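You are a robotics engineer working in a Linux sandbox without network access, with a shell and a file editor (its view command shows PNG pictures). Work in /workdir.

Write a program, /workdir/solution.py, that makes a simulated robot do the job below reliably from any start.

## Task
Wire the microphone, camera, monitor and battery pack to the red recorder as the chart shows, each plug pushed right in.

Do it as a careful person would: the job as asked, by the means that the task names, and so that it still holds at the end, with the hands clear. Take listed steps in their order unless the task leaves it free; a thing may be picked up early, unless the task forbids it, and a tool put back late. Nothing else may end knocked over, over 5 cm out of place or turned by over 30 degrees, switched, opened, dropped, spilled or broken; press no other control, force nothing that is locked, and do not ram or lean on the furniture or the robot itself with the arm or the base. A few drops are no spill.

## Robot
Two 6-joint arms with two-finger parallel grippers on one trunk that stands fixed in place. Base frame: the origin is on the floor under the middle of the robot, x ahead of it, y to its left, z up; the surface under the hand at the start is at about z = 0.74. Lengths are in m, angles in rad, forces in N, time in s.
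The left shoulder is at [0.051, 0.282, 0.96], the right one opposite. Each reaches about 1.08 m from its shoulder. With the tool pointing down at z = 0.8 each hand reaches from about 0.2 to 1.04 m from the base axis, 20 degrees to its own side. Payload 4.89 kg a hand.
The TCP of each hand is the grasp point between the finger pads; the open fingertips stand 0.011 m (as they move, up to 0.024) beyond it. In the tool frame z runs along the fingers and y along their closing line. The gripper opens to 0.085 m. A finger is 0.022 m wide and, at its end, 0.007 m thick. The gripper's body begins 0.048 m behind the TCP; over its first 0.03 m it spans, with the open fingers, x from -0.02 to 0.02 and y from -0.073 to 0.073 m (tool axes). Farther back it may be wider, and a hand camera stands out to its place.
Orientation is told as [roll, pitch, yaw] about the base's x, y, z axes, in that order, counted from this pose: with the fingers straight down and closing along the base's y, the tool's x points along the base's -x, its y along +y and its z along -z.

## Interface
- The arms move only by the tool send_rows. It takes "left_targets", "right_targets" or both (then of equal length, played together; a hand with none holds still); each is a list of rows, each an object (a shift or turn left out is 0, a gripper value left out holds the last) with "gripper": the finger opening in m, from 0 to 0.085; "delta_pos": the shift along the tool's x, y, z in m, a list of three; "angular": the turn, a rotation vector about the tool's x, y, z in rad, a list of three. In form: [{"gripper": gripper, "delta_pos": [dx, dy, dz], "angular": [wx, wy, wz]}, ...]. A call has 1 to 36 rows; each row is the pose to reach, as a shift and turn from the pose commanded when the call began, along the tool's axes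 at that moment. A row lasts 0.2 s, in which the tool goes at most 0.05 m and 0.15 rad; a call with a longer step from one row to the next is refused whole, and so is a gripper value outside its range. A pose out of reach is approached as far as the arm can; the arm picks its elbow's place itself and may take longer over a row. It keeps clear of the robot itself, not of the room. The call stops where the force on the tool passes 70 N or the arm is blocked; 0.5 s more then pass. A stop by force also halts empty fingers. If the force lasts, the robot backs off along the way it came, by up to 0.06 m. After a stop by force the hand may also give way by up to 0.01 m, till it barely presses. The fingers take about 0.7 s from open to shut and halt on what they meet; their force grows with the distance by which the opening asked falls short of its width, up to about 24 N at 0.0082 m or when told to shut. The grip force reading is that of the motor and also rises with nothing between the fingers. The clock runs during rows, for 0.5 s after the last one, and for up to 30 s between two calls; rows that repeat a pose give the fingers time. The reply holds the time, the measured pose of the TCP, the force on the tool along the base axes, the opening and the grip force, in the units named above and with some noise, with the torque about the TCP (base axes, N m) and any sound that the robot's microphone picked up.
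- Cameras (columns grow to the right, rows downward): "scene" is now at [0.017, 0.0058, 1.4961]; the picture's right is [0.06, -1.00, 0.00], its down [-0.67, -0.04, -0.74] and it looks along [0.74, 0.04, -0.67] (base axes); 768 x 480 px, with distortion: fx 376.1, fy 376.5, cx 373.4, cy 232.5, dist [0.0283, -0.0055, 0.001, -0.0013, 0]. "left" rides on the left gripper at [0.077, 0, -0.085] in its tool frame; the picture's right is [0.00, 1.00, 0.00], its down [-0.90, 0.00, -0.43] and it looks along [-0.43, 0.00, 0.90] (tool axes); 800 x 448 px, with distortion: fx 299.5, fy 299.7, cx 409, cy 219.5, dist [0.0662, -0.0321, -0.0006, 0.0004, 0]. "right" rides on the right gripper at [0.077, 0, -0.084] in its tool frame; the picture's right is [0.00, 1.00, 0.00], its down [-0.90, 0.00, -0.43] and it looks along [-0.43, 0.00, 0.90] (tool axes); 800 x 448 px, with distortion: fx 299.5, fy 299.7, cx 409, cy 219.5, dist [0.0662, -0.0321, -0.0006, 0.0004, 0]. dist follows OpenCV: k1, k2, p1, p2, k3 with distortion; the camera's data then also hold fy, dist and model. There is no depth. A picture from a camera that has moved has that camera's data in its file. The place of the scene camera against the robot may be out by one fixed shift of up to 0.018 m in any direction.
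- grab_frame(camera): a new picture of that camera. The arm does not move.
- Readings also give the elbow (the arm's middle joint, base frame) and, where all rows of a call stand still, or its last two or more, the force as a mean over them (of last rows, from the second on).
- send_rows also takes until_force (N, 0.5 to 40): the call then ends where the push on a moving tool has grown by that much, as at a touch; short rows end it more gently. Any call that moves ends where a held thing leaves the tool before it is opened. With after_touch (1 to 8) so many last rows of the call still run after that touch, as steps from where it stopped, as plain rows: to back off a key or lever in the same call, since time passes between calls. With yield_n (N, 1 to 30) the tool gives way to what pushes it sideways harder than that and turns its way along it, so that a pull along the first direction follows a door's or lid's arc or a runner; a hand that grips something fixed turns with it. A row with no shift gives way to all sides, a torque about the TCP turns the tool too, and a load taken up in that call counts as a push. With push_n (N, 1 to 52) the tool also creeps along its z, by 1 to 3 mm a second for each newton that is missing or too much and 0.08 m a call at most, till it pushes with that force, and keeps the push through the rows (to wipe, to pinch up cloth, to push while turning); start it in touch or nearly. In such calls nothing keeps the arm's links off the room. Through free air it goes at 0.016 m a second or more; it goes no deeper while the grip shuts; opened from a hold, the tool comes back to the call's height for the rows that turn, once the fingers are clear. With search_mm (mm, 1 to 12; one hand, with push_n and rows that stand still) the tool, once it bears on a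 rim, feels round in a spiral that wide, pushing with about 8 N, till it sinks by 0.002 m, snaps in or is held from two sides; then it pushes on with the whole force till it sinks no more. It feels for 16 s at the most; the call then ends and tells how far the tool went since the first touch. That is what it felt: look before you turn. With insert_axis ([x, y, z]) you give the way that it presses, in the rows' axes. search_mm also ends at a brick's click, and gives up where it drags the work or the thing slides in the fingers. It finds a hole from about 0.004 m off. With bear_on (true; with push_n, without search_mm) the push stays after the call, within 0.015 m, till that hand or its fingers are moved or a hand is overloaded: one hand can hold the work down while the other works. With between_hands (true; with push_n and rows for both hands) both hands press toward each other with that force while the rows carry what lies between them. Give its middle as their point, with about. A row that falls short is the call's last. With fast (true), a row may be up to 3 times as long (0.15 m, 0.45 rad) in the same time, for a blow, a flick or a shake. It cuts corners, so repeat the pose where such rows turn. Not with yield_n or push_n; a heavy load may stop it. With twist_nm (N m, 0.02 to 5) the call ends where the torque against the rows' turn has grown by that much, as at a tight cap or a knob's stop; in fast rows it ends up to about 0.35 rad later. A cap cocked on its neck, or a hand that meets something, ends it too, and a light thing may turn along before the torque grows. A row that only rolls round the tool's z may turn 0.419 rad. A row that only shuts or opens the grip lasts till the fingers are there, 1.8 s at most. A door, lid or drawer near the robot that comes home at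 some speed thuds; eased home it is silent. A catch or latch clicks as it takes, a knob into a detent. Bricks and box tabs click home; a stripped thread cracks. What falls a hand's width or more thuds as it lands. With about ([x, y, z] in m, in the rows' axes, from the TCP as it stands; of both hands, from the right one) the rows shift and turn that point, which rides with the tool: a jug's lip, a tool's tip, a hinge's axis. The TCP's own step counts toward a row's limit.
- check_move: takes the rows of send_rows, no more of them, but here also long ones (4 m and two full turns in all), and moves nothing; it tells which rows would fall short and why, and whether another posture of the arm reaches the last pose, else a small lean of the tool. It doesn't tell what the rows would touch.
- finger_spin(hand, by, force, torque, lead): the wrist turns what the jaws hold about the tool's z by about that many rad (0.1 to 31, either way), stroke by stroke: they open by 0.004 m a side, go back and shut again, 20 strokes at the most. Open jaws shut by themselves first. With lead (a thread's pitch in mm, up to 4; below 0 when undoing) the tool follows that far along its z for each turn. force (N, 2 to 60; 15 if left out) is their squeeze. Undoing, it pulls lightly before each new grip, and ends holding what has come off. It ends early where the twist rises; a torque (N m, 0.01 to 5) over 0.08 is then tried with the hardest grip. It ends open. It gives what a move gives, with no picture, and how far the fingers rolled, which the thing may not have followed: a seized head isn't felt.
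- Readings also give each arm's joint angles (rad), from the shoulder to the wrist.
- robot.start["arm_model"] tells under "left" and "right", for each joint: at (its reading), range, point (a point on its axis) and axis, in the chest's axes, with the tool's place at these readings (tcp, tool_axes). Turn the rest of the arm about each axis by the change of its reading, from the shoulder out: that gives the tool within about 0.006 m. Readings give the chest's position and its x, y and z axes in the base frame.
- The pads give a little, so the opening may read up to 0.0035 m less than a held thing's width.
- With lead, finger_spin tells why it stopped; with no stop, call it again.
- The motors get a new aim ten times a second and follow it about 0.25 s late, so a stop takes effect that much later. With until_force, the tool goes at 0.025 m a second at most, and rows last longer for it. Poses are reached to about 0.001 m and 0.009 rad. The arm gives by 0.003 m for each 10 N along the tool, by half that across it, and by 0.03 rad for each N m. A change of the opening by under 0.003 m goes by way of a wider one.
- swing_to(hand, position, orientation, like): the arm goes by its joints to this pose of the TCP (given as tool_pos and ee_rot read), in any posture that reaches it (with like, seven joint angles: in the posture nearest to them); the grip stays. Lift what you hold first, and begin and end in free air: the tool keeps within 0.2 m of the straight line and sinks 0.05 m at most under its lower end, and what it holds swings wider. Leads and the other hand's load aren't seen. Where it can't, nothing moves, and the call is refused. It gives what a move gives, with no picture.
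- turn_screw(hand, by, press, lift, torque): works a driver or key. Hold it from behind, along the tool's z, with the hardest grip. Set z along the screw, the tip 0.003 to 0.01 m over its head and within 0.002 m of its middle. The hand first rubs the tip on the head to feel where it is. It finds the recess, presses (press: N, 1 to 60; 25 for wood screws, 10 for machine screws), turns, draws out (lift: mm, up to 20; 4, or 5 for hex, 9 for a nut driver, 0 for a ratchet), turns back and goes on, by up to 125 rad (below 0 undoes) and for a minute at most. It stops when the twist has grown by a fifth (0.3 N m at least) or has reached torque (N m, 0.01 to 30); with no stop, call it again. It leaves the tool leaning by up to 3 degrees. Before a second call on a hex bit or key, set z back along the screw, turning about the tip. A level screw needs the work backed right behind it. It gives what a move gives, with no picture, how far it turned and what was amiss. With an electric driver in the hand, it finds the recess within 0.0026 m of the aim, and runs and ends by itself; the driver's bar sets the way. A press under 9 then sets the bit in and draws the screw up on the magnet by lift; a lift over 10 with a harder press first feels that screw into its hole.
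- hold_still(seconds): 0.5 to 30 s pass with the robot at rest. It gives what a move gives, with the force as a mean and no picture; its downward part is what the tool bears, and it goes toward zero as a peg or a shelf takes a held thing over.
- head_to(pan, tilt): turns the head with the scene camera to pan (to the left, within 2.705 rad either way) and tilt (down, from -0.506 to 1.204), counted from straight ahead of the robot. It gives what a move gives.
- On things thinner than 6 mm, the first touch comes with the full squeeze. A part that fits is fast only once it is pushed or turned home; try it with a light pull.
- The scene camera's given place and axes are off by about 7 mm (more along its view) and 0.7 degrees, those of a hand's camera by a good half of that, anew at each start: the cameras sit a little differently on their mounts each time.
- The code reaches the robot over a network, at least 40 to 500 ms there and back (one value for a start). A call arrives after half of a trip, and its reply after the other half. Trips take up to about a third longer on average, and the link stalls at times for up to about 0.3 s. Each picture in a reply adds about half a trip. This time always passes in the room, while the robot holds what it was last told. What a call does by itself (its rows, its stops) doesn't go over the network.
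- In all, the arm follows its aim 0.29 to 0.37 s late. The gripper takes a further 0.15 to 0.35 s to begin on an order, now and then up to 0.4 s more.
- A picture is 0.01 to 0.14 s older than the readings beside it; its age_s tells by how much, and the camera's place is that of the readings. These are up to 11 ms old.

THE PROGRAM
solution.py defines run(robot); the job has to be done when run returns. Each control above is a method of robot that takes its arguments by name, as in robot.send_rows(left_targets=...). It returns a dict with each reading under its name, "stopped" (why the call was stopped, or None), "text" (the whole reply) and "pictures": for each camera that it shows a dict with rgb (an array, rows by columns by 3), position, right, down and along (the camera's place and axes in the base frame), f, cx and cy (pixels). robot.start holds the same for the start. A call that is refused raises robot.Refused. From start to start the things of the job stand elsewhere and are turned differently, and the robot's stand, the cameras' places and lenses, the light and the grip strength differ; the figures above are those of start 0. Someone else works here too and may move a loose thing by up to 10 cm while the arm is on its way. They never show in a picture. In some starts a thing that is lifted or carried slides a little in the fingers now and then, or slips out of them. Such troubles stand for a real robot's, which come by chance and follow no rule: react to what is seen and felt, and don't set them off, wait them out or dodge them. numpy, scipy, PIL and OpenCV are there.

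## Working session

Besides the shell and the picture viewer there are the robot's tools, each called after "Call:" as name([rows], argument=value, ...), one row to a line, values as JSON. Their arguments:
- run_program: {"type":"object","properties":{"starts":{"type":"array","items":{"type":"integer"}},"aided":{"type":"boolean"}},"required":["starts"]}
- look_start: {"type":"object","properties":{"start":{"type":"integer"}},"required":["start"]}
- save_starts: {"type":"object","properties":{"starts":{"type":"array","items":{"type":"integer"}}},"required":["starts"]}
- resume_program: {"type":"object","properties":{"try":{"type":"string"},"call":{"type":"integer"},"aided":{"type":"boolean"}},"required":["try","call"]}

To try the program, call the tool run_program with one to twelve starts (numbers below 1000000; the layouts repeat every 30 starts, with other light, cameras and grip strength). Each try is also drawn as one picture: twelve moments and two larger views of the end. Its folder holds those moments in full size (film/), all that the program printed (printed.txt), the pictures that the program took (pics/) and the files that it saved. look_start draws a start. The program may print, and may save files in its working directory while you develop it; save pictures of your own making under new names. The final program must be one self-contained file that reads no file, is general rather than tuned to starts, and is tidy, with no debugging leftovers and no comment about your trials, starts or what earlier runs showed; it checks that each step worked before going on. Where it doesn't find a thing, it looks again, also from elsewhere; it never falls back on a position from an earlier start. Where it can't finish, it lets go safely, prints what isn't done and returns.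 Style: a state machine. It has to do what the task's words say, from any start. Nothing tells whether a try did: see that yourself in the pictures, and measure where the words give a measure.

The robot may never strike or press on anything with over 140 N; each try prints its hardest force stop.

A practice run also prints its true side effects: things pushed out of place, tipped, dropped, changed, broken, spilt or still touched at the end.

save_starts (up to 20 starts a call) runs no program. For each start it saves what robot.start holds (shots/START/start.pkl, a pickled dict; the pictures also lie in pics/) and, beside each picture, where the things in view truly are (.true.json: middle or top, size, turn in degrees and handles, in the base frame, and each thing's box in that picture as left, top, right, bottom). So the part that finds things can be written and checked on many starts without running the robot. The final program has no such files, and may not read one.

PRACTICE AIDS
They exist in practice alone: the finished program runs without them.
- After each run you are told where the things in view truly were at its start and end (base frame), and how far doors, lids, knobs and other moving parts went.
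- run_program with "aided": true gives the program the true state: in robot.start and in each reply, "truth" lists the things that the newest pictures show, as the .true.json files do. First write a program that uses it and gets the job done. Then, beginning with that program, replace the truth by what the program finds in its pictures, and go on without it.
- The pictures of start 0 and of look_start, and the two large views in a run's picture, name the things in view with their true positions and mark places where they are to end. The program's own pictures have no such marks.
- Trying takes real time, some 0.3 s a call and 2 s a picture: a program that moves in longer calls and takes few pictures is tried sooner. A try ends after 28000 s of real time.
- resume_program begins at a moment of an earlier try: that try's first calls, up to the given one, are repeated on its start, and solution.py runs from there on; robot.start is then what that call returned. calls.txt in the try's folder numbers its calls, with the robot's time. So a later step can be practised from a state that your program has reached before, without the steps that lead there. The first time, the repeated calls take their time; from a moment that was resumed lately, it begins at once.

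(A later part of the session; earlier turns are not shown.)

```bash
cd /workdir; ls; ls src dev; wc -l src/*.py; cat dev/mk.sh; cat src/a_head.py
```

```text
data
dev
pics
runs
shots
solution.py
src
start0
view
dev:
base.py
c1.py
cal.py
cal6.pkl
chart0.py
chart1.py
d1.py
d2.py
d3.py
d3s.py
d4.py
data.py
dbg.py
ex.py
f1.py
fake.py
h1.py
h2.py
h3.py
h4.py
h5.py
ins.py
kin0.py
lib.py
lk.py
mk.sh
mkall.py
mkcal.py
mkscene.py
mktruth.py
mkx.sh
mont.py
o3.py
ortho.py
ortho2.py
p1.py
pl.py
pl2.py
rp.py
seat.py
show.sh
show2.py
sv.py
t1.py
t2.py
t3.py
t4.py
t5.py
t6.py
t7.py
tab.py
tab.txt
tk.py
v1.py
v2.py
v3.py
v4.py
v5.py
vis.py
x1.py
x2.py
x3.py
x4.py
x5.py
x6.py
x7.py
xbase.py

src:
a_head.py
b_arm.py
c_route.py
d_view.py
e1_devices.py
e2_room.py
e3_leads.py
f_robot.py
g1_plan.py
h_job.py
  161 src/a_head.py
  104 src/b_arm.py
  128 src/c_route.py
  177 src/d_view.py
  109 src/e1_devices.py
   58 src/e2_room.py
  204 src/e3_leads.py
   82 src/f_robot.py
  256 src/g1_plan.py
  239 src/h_job.py
 1518 total
#!/bin/bash
cd /workdir; cat src/[a-y]*_*.py dev/dbg.py $@ > solution.py; python3 -c "import solution"
"""Wire the microphone, camera, monitor and battery pack to the red recorder.

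The program surveys the table with both hand cameras, then runs a state machine
that takes one plug at a time: look, plan, grasp, carry, insert, let go, check.
"""
import itertools
from dataclasses import dataclass, field, replace

import cv2
import numpy as np
from scipy import fft
from scipy.ndimage import gaussian_filter
from scipy.optimize import least_squares, minimize
from scipy.spatial import cKDTree
from scipy.spatial.transform import Rotation

HANDS = ("left", "right")
SIDE = {"left": 1.0, "right": -1.0}
OTHER = {"left": "right", "right": "left"}
AHEAD, LEFT, UP = np.eye(3)
TABLE = 0.74


class Trouble(Exception):
    """A step did not go as it should."""


# ------------------------------------------------------------------ the things

@dataclass(frozen=True)
class LeadKind:
    length: float   # of the cable between the plugs
    width: float    # of the plug's body
    tip: float      # length of the metal tip

    @property
    def flat(self):
        return self.width > THICK


THICK, BODY, RELIEF = 0.013, 0.030, 0.010
LEADS = {
    "blue": LeadKind(0.40, 0.021, 0.009),
    "yellow": LeadKind(0.47, 0.021, 0.009),
    "white": LeadKind(0.41, 0.013, 0.010),
    "red": LeadKind(0.47, 0.013, 0.014),
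}


@dataclass(frozen=True)
class Socket:
    device: str
    label: str
    colour: str
    u: float
    v: float

    def __str__(self):
        return f"{self.colour} plug in {self.device} {self.label}"


# The chart's wiring.  The flat plugs go first: the hand must lean along the
# recorder's row of sockets for them, while round ones go in from any side.
WIRING = {
    "blue": (Socket("recorder", "CAMERA", "blue", -0.023, -0.028),
             Socket("camera", "OUT", "blue", 0.0145, 0.010)),
    "yellow": (Socket("recorder", "SCREEN", "yellow", 0.069, -0.028),
               Socket("monitor", "IN", "yellow", 0.0, -0.036)),
    "white": (Socket("recorder", "POWER", "white", 0.023, -0.028),
              Socket("battery", "OUT", "white", 0.0, -0.026)),
    "red": (Socket("recorder", "MIC", "red", -0.069, -0.028),
            Socket("microphone", "OUT", "red", 0.0, -0.036)),
}
SOCKETS = [socket for pair in WIRING.values() for socket in pair]

# Each device in its own axes (u along its labels, v away from its front): the
# height of the face with the sockets, and boxes (u0, u1, v0, v1, top) round it.
FACE = {"recorder": 0.0455, "camera": 0.0795, "battery": 0.0615,
        "microphone": 0.0275, "monitor": 0.0275}
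SOLIDS = {
    "recorder": [(-0.100, 0.100, -0.052, 0.052, 0.046), (-0.085, 0.085, 0.017, 0.039, 0.055)],
    "camera": [(-0.058, 0.058, -0.055, 0.055, 0.008), (-0.045, 0.043, -0.011, 0.050, 0.082),
               (-0.028, 0.028, -0.056, -0.011, 0.072)],
    "battery": [(-0.040, 0.040, -0.052, 0.052, 0.062)],
    "microphone": [(-0.042, 0.042, -0.055, 0.055, 0.028), (-0.020, 0.020, 0.012, 0.052, 0.161)],
    "monitor": [(-0.062, 0.062, -0.055, 0.055, 0.028), (-0.062, 0.062, 0.024, 0.057, 0.055),
                (-0.062, 0.062, 0.031, 0.057, 0.080), (-0.062, 0.062, 0.038, 0.057, 0.110)],
}
CHART_WIDTH, CHART_SLOPE, CHART_DEPTH = 0.42, 0.305, 0.195
CHART_LEAN = np.radians(30)


# -------------------------------------------------------------------- geometry

def unit(v):
    v = np.asarray(v, float)
    return v / np.linalg.norm(v, axis=-1, keepdims=True)


def combinations(*values):
    """Every combination of the values, as one array for each of them."""
    return np.array(list(itertools.product(*values)), float).T


def turn(axis, angle):
    """Rotation matrices about an axis, for one angle or an array of them."""
    return Rotation.from_rotvec(np.asarray(axis) * np.asarray(angle)[..., None]).as_matrix()


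def frame(z, x):
    """Axes with the given z and an x as near as can be to the given one."""
    z = unit(z)
    x = unit(x - z * np.sum(x * z, -1, keepdims=True))
    return np.stack([x, np.cross(z, x), z], -1)


def angle_between(a, b):
    """Angle of the rotation that takes axes a to axes b."""
    return np.arccos(np.clip((np.sum(a * b, (-1, -2)) - 1) / 2, -1, 1))


@dataclass(frozen=True)
class Pose:
    """A place p and axes R; both may be stacks."""
    p: np.ndarray
    R: np.ndarray

    def __getitem__(self, index):
        return Pose(self.p[index], self.R[index])

    def __matmul__(self, other):
        return Pose(self.p + (self.R @ other.p[..., None])[..., 0], self.R @ other.R)

    def inverse(self):
        back = np.swapaxes(self.R, -1, -2)
        return Pose(-(back @ self.p[..., None])[..., 0], back)

    def shifted(self, step):
        p = self.p + step
        return Pose(p, np.broadcast_to(self.R, p.shape + (3,)))

    def points(self, local):
        return self.p[..., None, :] + np.asarray(local) @ np.swapaxes(self.R, -1, -2)

    def local(self, points):
        return (np.asarray(points) - self.p) @ self.R


def stack(poses):
    return Pose(np.concatenate([np.reshape(pose.p, (-1, 3)) for pose in poses]),
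                np.concatenate([np.reshape(pose.R, (-1, 3, 3)) for pose in poses]))


def on_table(x, y, yaw):
    return Pose(np.array([x, y, TABLE]), turn(UP, yaw))


def yaw_of(direction):
    return np.arctan2(direction[..., 1], direction[..., 0])
```

```bash
cd /workdir; cat src/b_arm.py src/c_route.py
```

```text
# ---------------------------------------------------------- the arms as solids

FINGERS_DOWN = np.diag([-1.0, 1.0, -1.0])
ARM_BASE = np.array([0.06, 0.42, 0.96])
UPPER_ARM, FOREARM, WRIST_OFFSET, WRIST_LINK, HAND_LENGTH = 0.425, 0.392, 0.134, 0.1, 0.242
FINGERTIP = 0.0235
ROLL_LIMIT = 2.88


def mirror(hand):
    return np.array([1.0, SIDE[hand], 1.0])


def tilted(hand, p, about_x, about_y, about_z):
    """A tool pose given in degrees for the left hand, mirrored for the right."""
    R = Rotation.from_euler("zxy", [about_z, about_x, about_y], degrees=True).as_matrix()
    m = mirror(hand)
    return Pose(np.asarray(p) * m, R @ FINGERS_DOWN * np.outer(m, m))


class Posture:
    """The arm's links for a stack of tool places and tool directions."""

    def __init__(self, hand, p, z):
        self.m = mirror(hand)
        z = z * self.m
        wrist = p * self.m - HAND_LENGTH * z - ARM_BASE
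        radius = np.maximum(np.hypot(wrist[:, 0], wrist[:, 1]), 0.2)
        swing = yaw_of(wrist) + np.arcsin(WRIST_OFFSET / radius)
        self.out = np.column_stack([np.cos(swing), np.sin(swing), 0 * swing])
        self.across = np.cross(UP, self.out)
        self.z, self.wrist = z, wrist
        self.neutral_x = unit(np.cross(self.across, z))
        self.link = wrist + WRIST_LINK * self.neutral_x
        x, height = np.sum(self.link * self.out, 1), self.link[:, 2]
        self.span = np.hypot(x, height)
        cos_bend = (self.span ** 2 - UPPER_ARM ** 2 - FOREARM ** 2) / (2 * UPPER_ARM * FOREARM)
        bend = np.arccos(np.clip(cos_bend, -1, 1))
        lift = np.arctan2(x, height) - np.arctan2(FOREARM * np.sin(bend),
                                                  UPPER_ARM + FOREARM * np.cos(bend))
        self.elbow = UPPER_ARM * (np.sin(lift)[:, None] * self.out + np.cos(lift)[:, None] * UP)
        # Room, in m, left to the stretched and folded elbow and to the straight wrist.
        self.room = np.minimum.reduce([UPPER_ARM + FOREARM - 0.004 - self.span, self.span - 0.25,
                                       0.2 * (0.92 - np.abs(np.sum(z * self.across, 1)))])

    def roll_of(self, R):
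        x = R[..., 0] * self.m
        return np.arctan2(np.sum(x * np.cross(self.z, self.neutral_x), 1),
                          np.sum(x * self.neutral_x, 1))

    def axes_at(self, roll):
        x = (np.cos(roll)[:, None] * self.neutral_x
             + np.sin(roll)[:, None] * np.cross(self.z, self.neutral_x))
        return frame(self.z * self.m, x * self.m)

    def balls(self):
        """Centres and radii of balls that cover the links up to the wrist."""
        across, link = self.across, self.link
        fore_end = link + 0.127 * across
        balls = [(t * self.elbow - 0.138 * across, 0.065) for t in (0.7, 1.0)]
        balls += [(self.elbow, 0.07)]
        balls += [(self.elbow + t * (fore_end - self.elbow), 0.05) for t in np.linspace(0.2, 1, 7)]
        balls += [(link + t * across, 0.046) for t in (0.15, 0.065, 0.0)]
        balls += [(link + t * self.neutral_x, 0.045) for t in (0.025, -0.05)]
        centres = np.stack([centre for centre, _ in balls], 1)
        return (centres + ARM_BASE) * self.m, np.array([radius for _, radius in balls])


def hand_balls(opening):
    """Balls (x, y, z, radius) that cover the gripper, in tool axes."""
    half = opening / 2
    finger = [(x, half + y, z, r) for x in (-0.006, 0.006)
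              for y, z, r in ((0.003, 0.019, 0.005), (0.005, 0.008, 0.007), (0.006, -0.004, 0.007))]
    finger += [(0, 0.6 * half + 0.018, -0.022, 0.016), (0, 0.4 * half + 0.030, -0.046, 0.019),
               (0, 0.048, -0.070, 0.020)]
    body = [(0, 0, -0.062, 0.026), (0, 0, -0.09, 0.038), (-0.036, 0, -0.102, 0.022)]
    body += [(0, 0, z, 0.043) for z in np.linspace(-0.125, -0.275, 5)]
    camera = [(0.082, 0, -0.100, 0.021), (0.056, 0, -0.114, 0.014)]
    return np.array(finger + [(x, -y, z, r) for x, y, z, r in finger] + body + camera)


FINGER_BALLS = np.r_[0:6, 9:15]


def plug_balls(kind):
    """Balls that cover a plug, in its axes: z toward the tip, y across its width."""
    side = (kind.width - THICK) / 2
    balls = [(0, y, z, 0.0068) for y in {-side, side} for z in (-0.009, 0, 0.009)]
    return np.array(balls + [(0, 0, BODY / 2 + kind.tip - 0.003, 0.003), (0, 0, -0.021, 0.004)])


def placed(pose, balls):
    return np.column_stack([pose.points(balls[:, :3]), balls[:, 3]])


def arm_balls(hand, poses, tool):
    """Centres and radii of the balls on tool and arm, and the room left to the joints."""
    posture = Posture(hand, poses.p, poses.R[..., 2])
    centres, radii = posture.balls()
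    room = np.minimum(posture.room, 0.1 * (ROLL_LIMIT - np.abs(posture.roll_of(poses.R))))
    return (np.concatenate([poses.points(tool[:, :3]), centres], 1),
            np.concatenate([tool[:, 3], radii]), room)


# ------------------------------------------------------- obstacles and routes

ROW_SHIFT, ROW_TURN = 0.045, 0.14


def box(pose, low, high):
    low, high = np.array(low, float), np.array(high, float)
    return Pose(pose.points([(low + high) / 2])[0], pose.R), (high - low) / 2


def box_distance(solid, points):
    pose, half = solid
    beyond = np.abs(pose.local(points)) - half
    x, y, z = np.moveaxis(beyond, -1, 0)
    return np.sqrt(np.maximum(beyond, 0) ** 2 @ np.ones(3)) + np.minimum(np.maximum(np.maximum(x, y), z), 0)


def device_boxes(name, pose):
    return [box(pose, (u0, v0, 0), (u1, v1, top)) for u0, u1, v0, v1, top in SOLIDS[name]]


def chart_panel(chart):
    """Axes on the chart's face, at its foot: x to the right, y up the slope, z outward."""
    return chart @ Pose(np.zeros(3), turn(AHEAD, np.pi / 2 - CHART_LEAN))


def chart_boxes(chart):
    half = CHART_WIDTH / 2
    return [box(chart_panel(chart), (-half, 0, -0.06), (half, CHART_SLOPE, 0)),
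            box(chart, (-half, 0.11, 0), (half, CHART_DEPTH, 0.19))]


class Obstacles:
    """Hard boxes and balls, and places on cables, which give way."""

    def __init__(self, boxes, balls=(), cables=()):
        self.boxes, self.balls = boxes, np.reshape(balls, (-1, 4))
        self.ball_tree, self.cable_tree = cKDTree(self.balls[:, :3]), cKDTree(np.reshape(cables, (-1, 3)))

    def clearance(self, centres, radii):
        """Least distance of each set of balls to anything hard."""
        distance, nearest = self.ball_tree.query(centres, distance_upper_bound=0.22)
        gap = distance - np.append(self.balls[:, 3], 0)[nearest]
        for solid in self.boxes:
            gap = np.minimum(gap, box_distance(solid, centres))
        return (gap - radii).min(-1)

    def cable_clearance(self, centres, radii):
        return (self.cable_tree.query(centres, eps=0.05, distance_upper_bound=0.09)[0] - radii).min(-1)


def to_coordinates(hand, pose):
    """Place, lean from the vertical and wrist roll: straight lines in these suit the arm."""
    one = stack([pose])
    z = pose.R[:, 2]
    lean = z[:2] * np.arccos(np.clip(-z[2], -1, 1)) / max(np.hypot(*z[:2]), 1e-9)
    return np.r_[pose.p, lean, Posture(hand, one.p, one.R[..., 2]).roll_of(one.R)]


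def from_coordinates(hand, c):
    lean = np.hypot(c[:, 3], c[:, 4])
    z = np.column_stack([c[:, 3:5] * np.sinc(lean / np.pi)[:, None], -np.cos(lean)])
    return Pose(c[:, :3], Posture(hand, c[:, :3], z).axes_at(c[:, 5]))


def along_corners(corners, steps):
    t = np.linspace(0, 1, steps, endpoint=False)[:, None]
    legs = corners[..., :-1, None, :] + t * np.diff(corners, axis=-2)[..., None, :]
    return np.concatenate([legs.reshape(*corners.shape[:-2], -1, 6), corners[..., -1:, :]], -2)


def rows_between(poses):
    """The share of a row that each step of a path takes."""
    return np.maximum(np.linalg.norm(np.diff(poses.p, axis=-2), axis=-1) / ROW_SHIFT,
                      angle_between(poses.R[..., 1:, :, :], poses.R[..., :-1, :, :]) / ROW_TURN)


def find_route(hand, start, goal, tool, obstacles, tether=None):
    """A dense path of tool poses that is short and keeps well clear, or None.

    A tether (place, length) keeps the fingertips within a cable's length of a place.
    """
    a, b = to_coordinates(hand, start), to_coordinates(hand, goal)

    def judge(vias, steps):
        ends = np.broadcast_to(a, (len(vias), 1, 6)), np.broadcast_to(b, (len(vias), 1, 6))
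        c = along_corners(np.concatenate([ends[0], vias, ends[1]], 1), steps)
        poses = from_coordinates(hand, c.reshape(-1, 6))
        centres, radii, room = arm_balls(hand, poses, tool)
        gap = obstacles.clearance(centres, radii)
        pain = 30 * np.exp(np.minimum(-gap / 0.009, 8)) + 30 * np.exp(np.minimum(-room / 0.002, 8))
        pain += 8 * np.exp(np.minimum(-obstacles.cable_clearance(centres, radii) / 0.015, 1))
        if tether:
            tips = poses.p + FINGERTIP * poses.R[..., 2]
            pain += 3000 * np.maximum(np.linalg.norm(tips - tether[0], axis=1) - tether[1], 0)
        shape = c.shape[:2]
        poses = Pose(poses.p.reshape(*shape, 3), poses.R.reshape(*shape, 3, 3))
        pain = pain.reshape(shape)
        cost = np.sum(rows_between(poses) * (1 + np.maximum(pain[:, 1:], pain[:, :-1])), 1)
        return cost, gap.reshape(shape), room.reshape(shape), poses

    rng = np.random.default_rng(0)
    straight = a + np.array([[0.25], [0.75]]) * (b - a)
    for rise in (0.04, 0.12, 0.2):
        middle = straight + [-rise / 3, 0, rise, 0, 0, 0]
        spread = np.tile(np.array([0.5, 0.5, 0.7, 2, 2, 1]) * rise + 0.2 * np.abs(b - a), (2, 1))
        best = straight
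        for _ in range(5):
            vias = np.concatenate([[best], middle + spread * rng.standard_normal((50, 2, 6))])
            elite = vias[np.argsort(judge(vias, 9)[0])[:8]]
            best, middle, spread = elite[0], elite.mean(0), 0.3 * spread + 0.8 * elite.std(0)
        _, gap, room, poses = (value[0] for value in judge(best[None], 60))
        if (gap.min() >= min(0.004, gap[0] - 0.001, gap[-1] - 0.001)
                and room.min() >= min(0, room[0] - 0.001)):
            return poses
    return None


def straight_path(*corners):
    """A dense path through poses, straight from each to the next."""
    t = np.linspace(0, 1, 41)
    legs = []
    for a, b in zip(corners, corners[1:]):
        rotation = Rotation.from_matrix(a.R.T @ b.R).as_rotvec()
        legs.append(Pose(a.p + t[:, None] * (b.p - a.p), a.R @ turn(rotation, t)))
    return stack(legs)
```

```bash
cd /workdir; cat src/d_view.py src/e1_devices.py src/e2_room.py
```

```text
# --------------------------------------------------------------------- pictures

# Outline of one finger in tool axes: its distance from the middle, as a share of
# half the opening plus a constant, and its place along the tool.
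FINGER_OUTLINE = np.array([(1, -0.0005, 0.026), (1, 0.0090, 0.026), (1, 0.0160, 0.012),
                           (1, 0.0200, -0.016), (0.7, 0.045, -0.030), (0, 0.085, -0.068),
                           (0, 0.0, -0.068), (0, 0.0, -0.048), (1, -0.0005, -0.030)])


def blur(image, sigma):
    return cv2.GaussianBlur(image, (0, 0), sigma)


def ramp(value, low, high):
    return np.clip((value - low) / (high - low), 0, 1)


def tint(rgb, colour):
    """A measure that is higher on a thing of this colour than round it, by about 1."""
    r, g, b = cv2.split(rgb)
    if colour == "red":
        return (r - g - np.abs(g - b)) / (r + 25) / 0.27
    if colour == "blue":
        return (b - np.maximum(r, g)) / (b + 25) / 0.22
    if colour == "yellow":
        return (g - b - np.abs(r - g)) / (g + 60) / 0.22
    return np.log(np.minimum(np.minimum(r, g), b) + 10) / 0.2


def lay(image, homography, shape, interpolation):
    """An image's values on a grid, and each cell's depth before the camera."""
    a, b, c = np.float32(homography[2])
    i, j = (np.arange(n, dtype=np.float32) for n in shape)
    return (cv2.warpPerspective(image, homography, shape, flags=interpolation | cv2.WARP_INVERSE_MAP),
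            a * i + (b * j + c)[:, None])


class View:
    """A hand camera's picture, undistorted, with the robot's own parts masked."""

    def __init__(self, hand, picture, tool, opening, arms):
        self.hand, self.tool, self.opening, self.arms = hand, tool, opening, arms
        self.K = np.array([[picture["f"], 0, picture["cx"] - 0.5],
                           [0, picture["fy"], picture["cy"] - 0.5], [0, 0, 1]])
        self.size = picture["rgb"].shape[1::-1]
        maps = cv2.initUndistortRectifyMap(self.K, np.array(picture["dist"], float), None, self.K,
                                           self.size, cv2.CV_32FC1)
        self.raw = cv2.remap(np.asarray(picture["rgb"], np.uint8), *maps, cv2.INTER_CUBIC)
        self.inside = ((np.minimum(*maps) > 2) & (maps[0] < self.size[0] - 3)
                       & (maps[1] < self.size[1] - 3))
        axes = np.column_stack([picture["right"], picture["down"], picture["along"]])
        self.nominal = self.camera = Pose(np.array(picture["position"], float), axes)
        self.rgb = np.float32(self.raw)
        self.mask_robot()

    def calibrate(self, mount):
        self.camera, self.rgb = mount.corrected(self), self.raw / np.float32(mount.balance)
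        self.mask_robot()
        return self

    def project(self, points):
        q = self.camera.local(points) @ self.K.T
        return q[..., :2] / np.maximum(q[..., 2:], 1e-3), q[..., 2]

    def rays(self, step):
        """Unit directions through the middles of blocks of step by step pixels."""
        u, v = np.meshgrid(*(np.arange(0, n, step) + (step - 1) / 2 for n in self.size))
        return unit(np.dstack([u, v, np.ones_like(u)]) @ (self.camera.R @ np.linalg.inv(self.K)).T)

    def mask_robot(self):
        offsets, radii = self.arms[:, :3] - self.camera.p, self.arms[:, 3] + 0.006
        reach = np.sqrt(np.maximum(np.sum(offsets ** 2, 1) - radii ** 2, 1e-4))
        hit = (self.rays(8) @ offsets.T > reach).any(-1).astype(np.uint8)
        hit = cv2.resize(hit, self.size, interpolation=cv2.INTER_NEAREST)
        share, constant, z = FINGER_OUTLINE.T
        for side, x in itertools.product((-1, 1), (-0.011, 0, 0.011)):
            outline = np.column_stack([x + 0 * z, side * (share * self.opening / 2 + constant), z])
            cv2.fillPoly(hit, [np.int32(self.project(self.tool.points(outline))[0].round())], 1)
        self.clear = self.inside & (hit == 0)

    def table_colour(self):
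        rays = self.rays(4)
        spots = self.camera.p + rays * (TABLE - self.camera.p[2]) / np.minimum(rays[..., 2:], -1e-3)
        near = np.linalg.norm(spots - [0.85, -0.03, TABLE], axis=-1) < 0.3
        colours = self.raw[::4, ::4][near & self.clear[::4, ::4]].astype(float)
        colours = colours[(colours.min(1) > 0.6 * colours.max(1)) & (colours.max(1) < 250)]
        return colours[colours.sum(1) > np.median(colours.sum(1))]

    def homography(self, plane, pitch):
        """The matrix that takes a grid in a plane's x and y to pixels, times their depth."""
        return self.K @ self.camera.R.T @ np.column_stack([pitch * plane.R[:, :2],
                                                           plane.p - self.camera.p])

    def on_plane(self, image, plane, pitch, shape):
        """The image laid on a grid in a plane, and how well each cell is seen."""
        homography = self.homography(plane, pitch)
        laid, depth = lay(image, homography, shape, cv2.INTER_LINEAR)
        seen, _ = lay(np.float32(self.clear), homography, shape, cv2.INTER_LINEAR)
        height = max(plane.local(self.camera.p)[2], 1e-6)
        blurring = np.maximum(depth, 1e-3) ** 3 / height / (self.K[0, 0] * 0.001) ** 2
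        return laid, np.float32((seen > 0.99) * (depth > 0.02) / (0.5 + blurring) ** 2)


# ------------------------------------------------------------------ calibration

@dataclass
class Mount:
    """How a hand's camera really sits, and its colour cast."""
    shift: np.ndarray
    twist: np.ndarray
    offset: np.ndarray
    balance: np.ndarray = field(default_factory=lambda: np.ones(3))

    def corrected(self, view):
        return Pose(view.nominal.p + view.tool.R @ self.shift + self.offset,
                    view.nominal.R @ Rotation.from_rotvec(self.twist).as_matrix())


class Matches:
    """Features that were recognised in two views."""

    def __init__(self, views):
        self.views = views
        sift = cv2.SIFT_create(1500, contrastThreshold=0.02, enable_precise_upscale=True)
        rays, looks = [], []
        for view in views:
            grey = cv2.createCLAHE(2.0, (8, 4)).apply(cv2.cvtColor(view.raw, cv2.COLOR_RGB2GRAY))
            points, look = sift.detectAndCompute(grey, view.clear.astype(np.uint8))
            rays.append(np.array([(*point.pt, 1) for point in points]) @ np.linalg.inv(view.K).T)
            looks.append(np.sqrt(look / look.sum(1, keepdims=True)))
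        found = [(i, j, rays[i][best.queryIdx], rays[j][best.trainIdx])
                 for i, j in itertools.combinations(range(len(views)), 2)
                 for best, second in cv2.BFMatcher().knnMatch(looks[i], looks[j], k=2)
                 if best.distance < 0.75 * second.distance]
        self.i, self.j, self.a, self.b = (np.array(column) for column in zip(*found))

    def intersect(self, cameras):
        """Each feature's place, and by how many pixels its two rays miss each other."""
        first, second = cameras[self.i], cameras[self.j]
        a, b = (first.R @ self.a[..., None])[..., 0], (second.R @ self.b[..., None])[..., 0]
        base, normal = second.p - first.p, np.cross(a, b)
        slopes = np.hstack([(np.cross(b, base)[:, None] @ first.R)[:, 0, :2],
                            (np.cross(base, a)[:, None] @ second.R)[:, 0, :2]])
        miss = self.views[0].K[0, 0] * np.sum(normal * base, 1) / np.linalg.norm(slopes, axis=1)
        depth = np.sum(np.cross(base, b) * normal, 1) / np.sum(normal ** 2, 1)
        places = first.p + depth[:, None] * a
        return np.where((depth > 0.15)[:, None], places, np.nan), miss


def find_mounts(views):
    """Calibrate both cameras so that the views agree; also gives the features' places."""
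    matches = Matches(views)
    spread = np.repeat([0.005, 0.01, 0.005, 0.01, 0.002], 3)

    def mounts(x):
        return {"left": Mount(x[0:3], x[3:6], -x[12:] / 2),
                "right": Mount(x[6:9], x[9:12], x[12:] / 2)}

    def intersect(x):
        return matches.intersect(stack([mounts(x)[view.hand].corrected(view) for view in views]))

    x = np.zeros(15)
    for tolerance in (12, 3, 1.2):
        places, miss = intersect(x)
        good = (np.abs(miss) < tolerance) & (places[:, 2] > -0.2) & (places[:, 2] < TABLE + 0.23)
        if good.sum() < 80:
            raise Trouble("the survey pictures have too little in common")
        x = least_squares(lambda x: np.r_[intersect(x)[1][good], 0.3 * x / spread], x,
                          loss="soft_l1", f_scale=0.3, x_scale=spread).x
    result = mounts(x)
    for hand, mount in result.items():
        colours = np.concatenate([view.table_colour() for view in views if view.hand == hand])
        mount.balance = np.median(colours / colours.mean(1, keepdims=True), 0)
    places, miss = intersect(x)
    return result, places[good & (np.abs(miss) < 0.7)]


# ---------------------------------------------------------- finding the devices

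# Each face as patches (u0, u1, v0, v1 in mm, shade): first its outline, then its
# labels and other marks.  The sockets are added from the wiring.
PATCHES = {
    "recorder": [(-100, 100, -52, 52, 0), (-44, 44, 16, 41, -0.8), (-39, 40, 25, 32, 0.3),
                 (-78, -60, -9, -2, 0.7), (-40, -5, -8.5, -2.5, 0.7), (8, 39, -8.5, -2.5, 0.7),
                 (52, 87, -8.5, -2.5, 0.7)],
    "camera": [(-45, 44.5, -11, 52, 0), (5, 23, 28.5, 35.5, 0.9), (-35, -25, 32, 42, 0.3)],
    "battery": [(-40, 40, -52, 52, 0), (-9, 9, -7, 0, 0.7), (-20, 20, 26, 34, 0.7)],
    "microphone": [(-42, 42, -55, 55, 0), (-9, 9, -17, -10, 0.9)],
    "monitor": [(-62, 62, -55, 25, 0), (-5, 5, -17, -9, 0.9)],
}
PAINT = {"recorder": "red", "battery": "blue"}


def face_features(logs, pitch):
    """Small light and dark marks, and the direction of edges, in layers of log colour."""
    grey = sum(logs) / len(logs)
    sharp = max(0.0008 / pitch, 0.5)
    marks = np.tanh((blur(grey, sharp) - blur(grey, 0.005 / pitch)) / 0.2)
    xx = yy = xy = 0
    for layer in logs:
        gx, gy = (cv2.Sobel(blur(layer, sharp), -1, *d, scale=0.001 / pitch / 8)
                  for d in ((1, 0), (0, 1)))
        xx, yy, xy = xx + gx * gx, yy + gy * gy, xy + gx * gy
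    strength = xx + yy + len(logs) * 0.04 ** 2
    return [marks, (xx - yy) / strength, 2 * xy / strength]


def face_drawing(name, pitch, cells):
    """A device's face on a grid round its middle, and how far inside it each cell lies."""
    patches = list(PATCHES[name])
    for socket in SOCKETS:
        if socket.device == name:
            u, v = 1000 * socket.u, 1000 * socket.v
            a, b = {"red": (1.7, 1.7), "white": (2.7, 2.7)}.get(socket.colour, (2.3, 6.8))
            patches += [(u - a - 1.5, u + a + 1.5, v - b - 1.5, v + b + 1.5, 0.4),
                        (u - a, u + a, v - b, v + b, -0.8)]
    v, u = 1000 * pitch * (np.indices((2 * cells + 1,) * 2) - cells)
    depths = [np.min([u - u0, u1 - u, v - v0, v1 - v], 0) for u0, u1, v0, v1, _ in patches]
    shade = np.full(u.shape, 0.7)
    for depth, patch in zip(depths, patches):
        shade += (patch[-1] - shade) * ramp(depth, -600 * pitch, 600 * pitch)
    return np.float32(np.dstack([shade, depths[0]]))


def face_pattern(drawing, angle, pitch):
    """The features and the paint that a face shows when it is turned by an angle."""
    size = drawing.shape[:2]
    matrix = cv2.getRotationMatrix2D((size[0] // 2,) * 2, -np.degrees(angle), 1)
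    shade, depth = cv2.split(cv2.warpAffine(drawing, matrix, size, flags=cv2.INTER_CUBIC,
                                            borderMode=cv2.BORDER_REPLICATE))
    marks, *edges = face_features([shade], pitch)
    pattern = np.float32([2 * marks * ramp(depth, 6, 10), *edges, 0.1 * (depth > 0)])
    return pattern / np.sum(pattern ** 2)


def match_device(views, name, guess, reach, turns, pitch):
    """The best pose within a reach (u, v) of a guess, and how well it fits, from 0 to about 1."""
    cells = int((np.abs(PATCHES[name][0]).max() * 0.00115 + 0.025) / pitch)
    steps = np.int32(np.array(reach) / pitch)
    shape = [fft.next_fast_len(int(2 * (n + cells) + 1), real=True) for n in steps]
    plane = guess @ Pose(np.r_[-pitch * (steps + cells), FACE[name]], np.eye(3))
    total, weights = 0, 1e-3
    for view in views:
        laid, weight = view.on_plane(view.rgb, plane, pitch, shape)
        weight = cv2.erode(weight, np.ones((int(0.004 / pitch) * 2 + 1,) * 2))
        if weight.any():
            paint = (ramp(tint(laid, PAINT[name]), 0.3, 1.2) if name in PAINT
                     else ramp(-laid[..., 1], -110, -70))
            features = np.float32([*face_features(cv2.split(np.log(laid + 8)), pitch), paint])
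            total, weights = total + weight * features, weights + weight
    if not np.ndim(total):
        return guess, 0.0
    seen, drawing, scores = fft.rfft2(total / weights), face_drawing(name, pitch, cells), []
    for angle in turns:
        pattern = fft.rfft2(face_pattern(drawing, angle, pitch), shape[::-1])
        match = fft.irfft2(np.sum(seen * pattern.conj(), 0), shape[::-1])
        scores.append(match[:2 * steps[1] + 1, :2 * steps[0] + 1])
    k, j, i = peak(np.array(scores))
    step = Pose(np.r_[pitch * ([i, j] - steps), 0], turn(UP, np.interp(k, range(len(turns)), turns)))
    return guess @ step, float(np.max(scores))


def peak(scores):
    """Where an array is highest, to a fraction of a cell."""
    best = np.array(np.unravel_index(np.argmax(scores), scores.shape))
    place = best.astype(float)
    for axis, step in enumerate(np.eye(scores.ndim, dtype=int)):
        if 0 < best[axis] < scores.shape[axis] - 1:
            a, b, c = (scores[tuple(best + k * step)] for k in (-1, 0, 1))
            place[axis] += (c - a) / (2 * (2 * b - a - c) + 1e-12)
    return place


def find_device(views, name, guess, reach, swing):
    """Search coarsely within a reach and a swing of a guess, then settle the pose finely."""
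    pose, _ = match_device(views, name, guess, reach, np.arange(-swing, swing + 0.01, 0.05), 0.002)
    return match_device(views, name, pose, (0.005, 0.005), np.linspace(-0.06, 0.06, 9), 0.0006)


def locate(views, name, guess, reach):
    pose, fit = find_device(views, name, guess, reach, 0.9)
    if fit < DEVICE_FIT:
        raise Trouble(f"the {name} was not found")
    return pose


# ------------------------------------------------------- the chart and the room

def find_chart(views, features, recorder):
    """The middle of the chart's foot, from the print on its leaning face."""
    offset = features - recorder.p
    x, y, z = features[(offset[:, 2] > 0.04) & (offset[:, 0] > 0.15)
                       & (np.abs(offset[:, 1]) < 0.26)].T
    if len(x) < 30:
        raise Trouble("the chart was not seen")
    foot = x - (z - TABLE) * np.tan(CHART_LEAN)
    middle, slope = least_squares(lambda c: c[0] + c[1] * y - foot, [np.median(foot), 0],
                                  loss="cauchy", f_scale=0.002).x
    chart = on_table(middle, 0, -np.pi / 2 - np.arctan(slope))
    # Its light edges give its place sideways.
    strip = chart_panel(chart) @ Pose(np.array([-0.4, 0.02, 0]), np.eye(3))
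    steps, weights = 0, 1e-3
    for view in views:
        laid, weight = view.on_plane(tint(view.rgb, "white"), strip, 0.001, (800, 60))
        weight = np.minimum(weight[:, 6:], weight[:, :-6])
        steps += np.sum(weight * np.tanh(laid[:, 6:] - laid[:, :-6]), 0)
        weights += weight.sum(0)
    steps, width = steps / weights, round(1000 * CHART_WIDTH)
    edge = 0.001 * np.argmax(gaussian_filter(steps[:-width] - steps[width:], 2)) - 0.397
    return chart.shifted(chart.R[:, 0] * (edge + CHART_WIDTH / 2))


@dataclass
class Room:
    """Where the solid things stand."""
    chart: Pose
    devices: dict

    def solids(self):
        """Boxes by name; the walls and the neighbouring work are placed by the chart."""
        bench = on_table(*self.chart.p[:2], 0)
        boxes = {name: device_boxes(name, pose) for name, pose in self.devices.items()}
        boxes["chart"] = chart_boxes(self.chart)
        boxes["walls"] = [box(bench, (0.19, -1, -1), (1, 1, 1)), box(bench, (-1, -1, -1), (1, -0.565, 1))]
        boxes["neighbours"] = [box(bench, (-0.05, 0.46, 0), (1, 1, 0.27)),
                               box(bench, (-0.36, 0.46, 0), (1, 1, 0.04))]
        boxes["table"] = [box(bench, (-0.37, -1, -0.1), (1, 1, 0))]
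        return boxes

    def boxes(self, without=()):
        return [solid for name, solids in self.solids().items() if name not in without
                for solid in solids]

    def mouth(self, socket):
        """The middle of a socket's opening, with the device's axes."""
        return self.devices[socket.device] @ Pose(
            np.array([socket.u, socket.v, FACE[socket.device]]), np.eye(3))

    def seated(self, socket):
        """The pose of a plug that is pushed right into a socket."""
        mouth = self.mouth(socket)
        return Pose(mouth.p + BODY / 2 * UP, frame(-UP, mouth.R[:, 0]))
```

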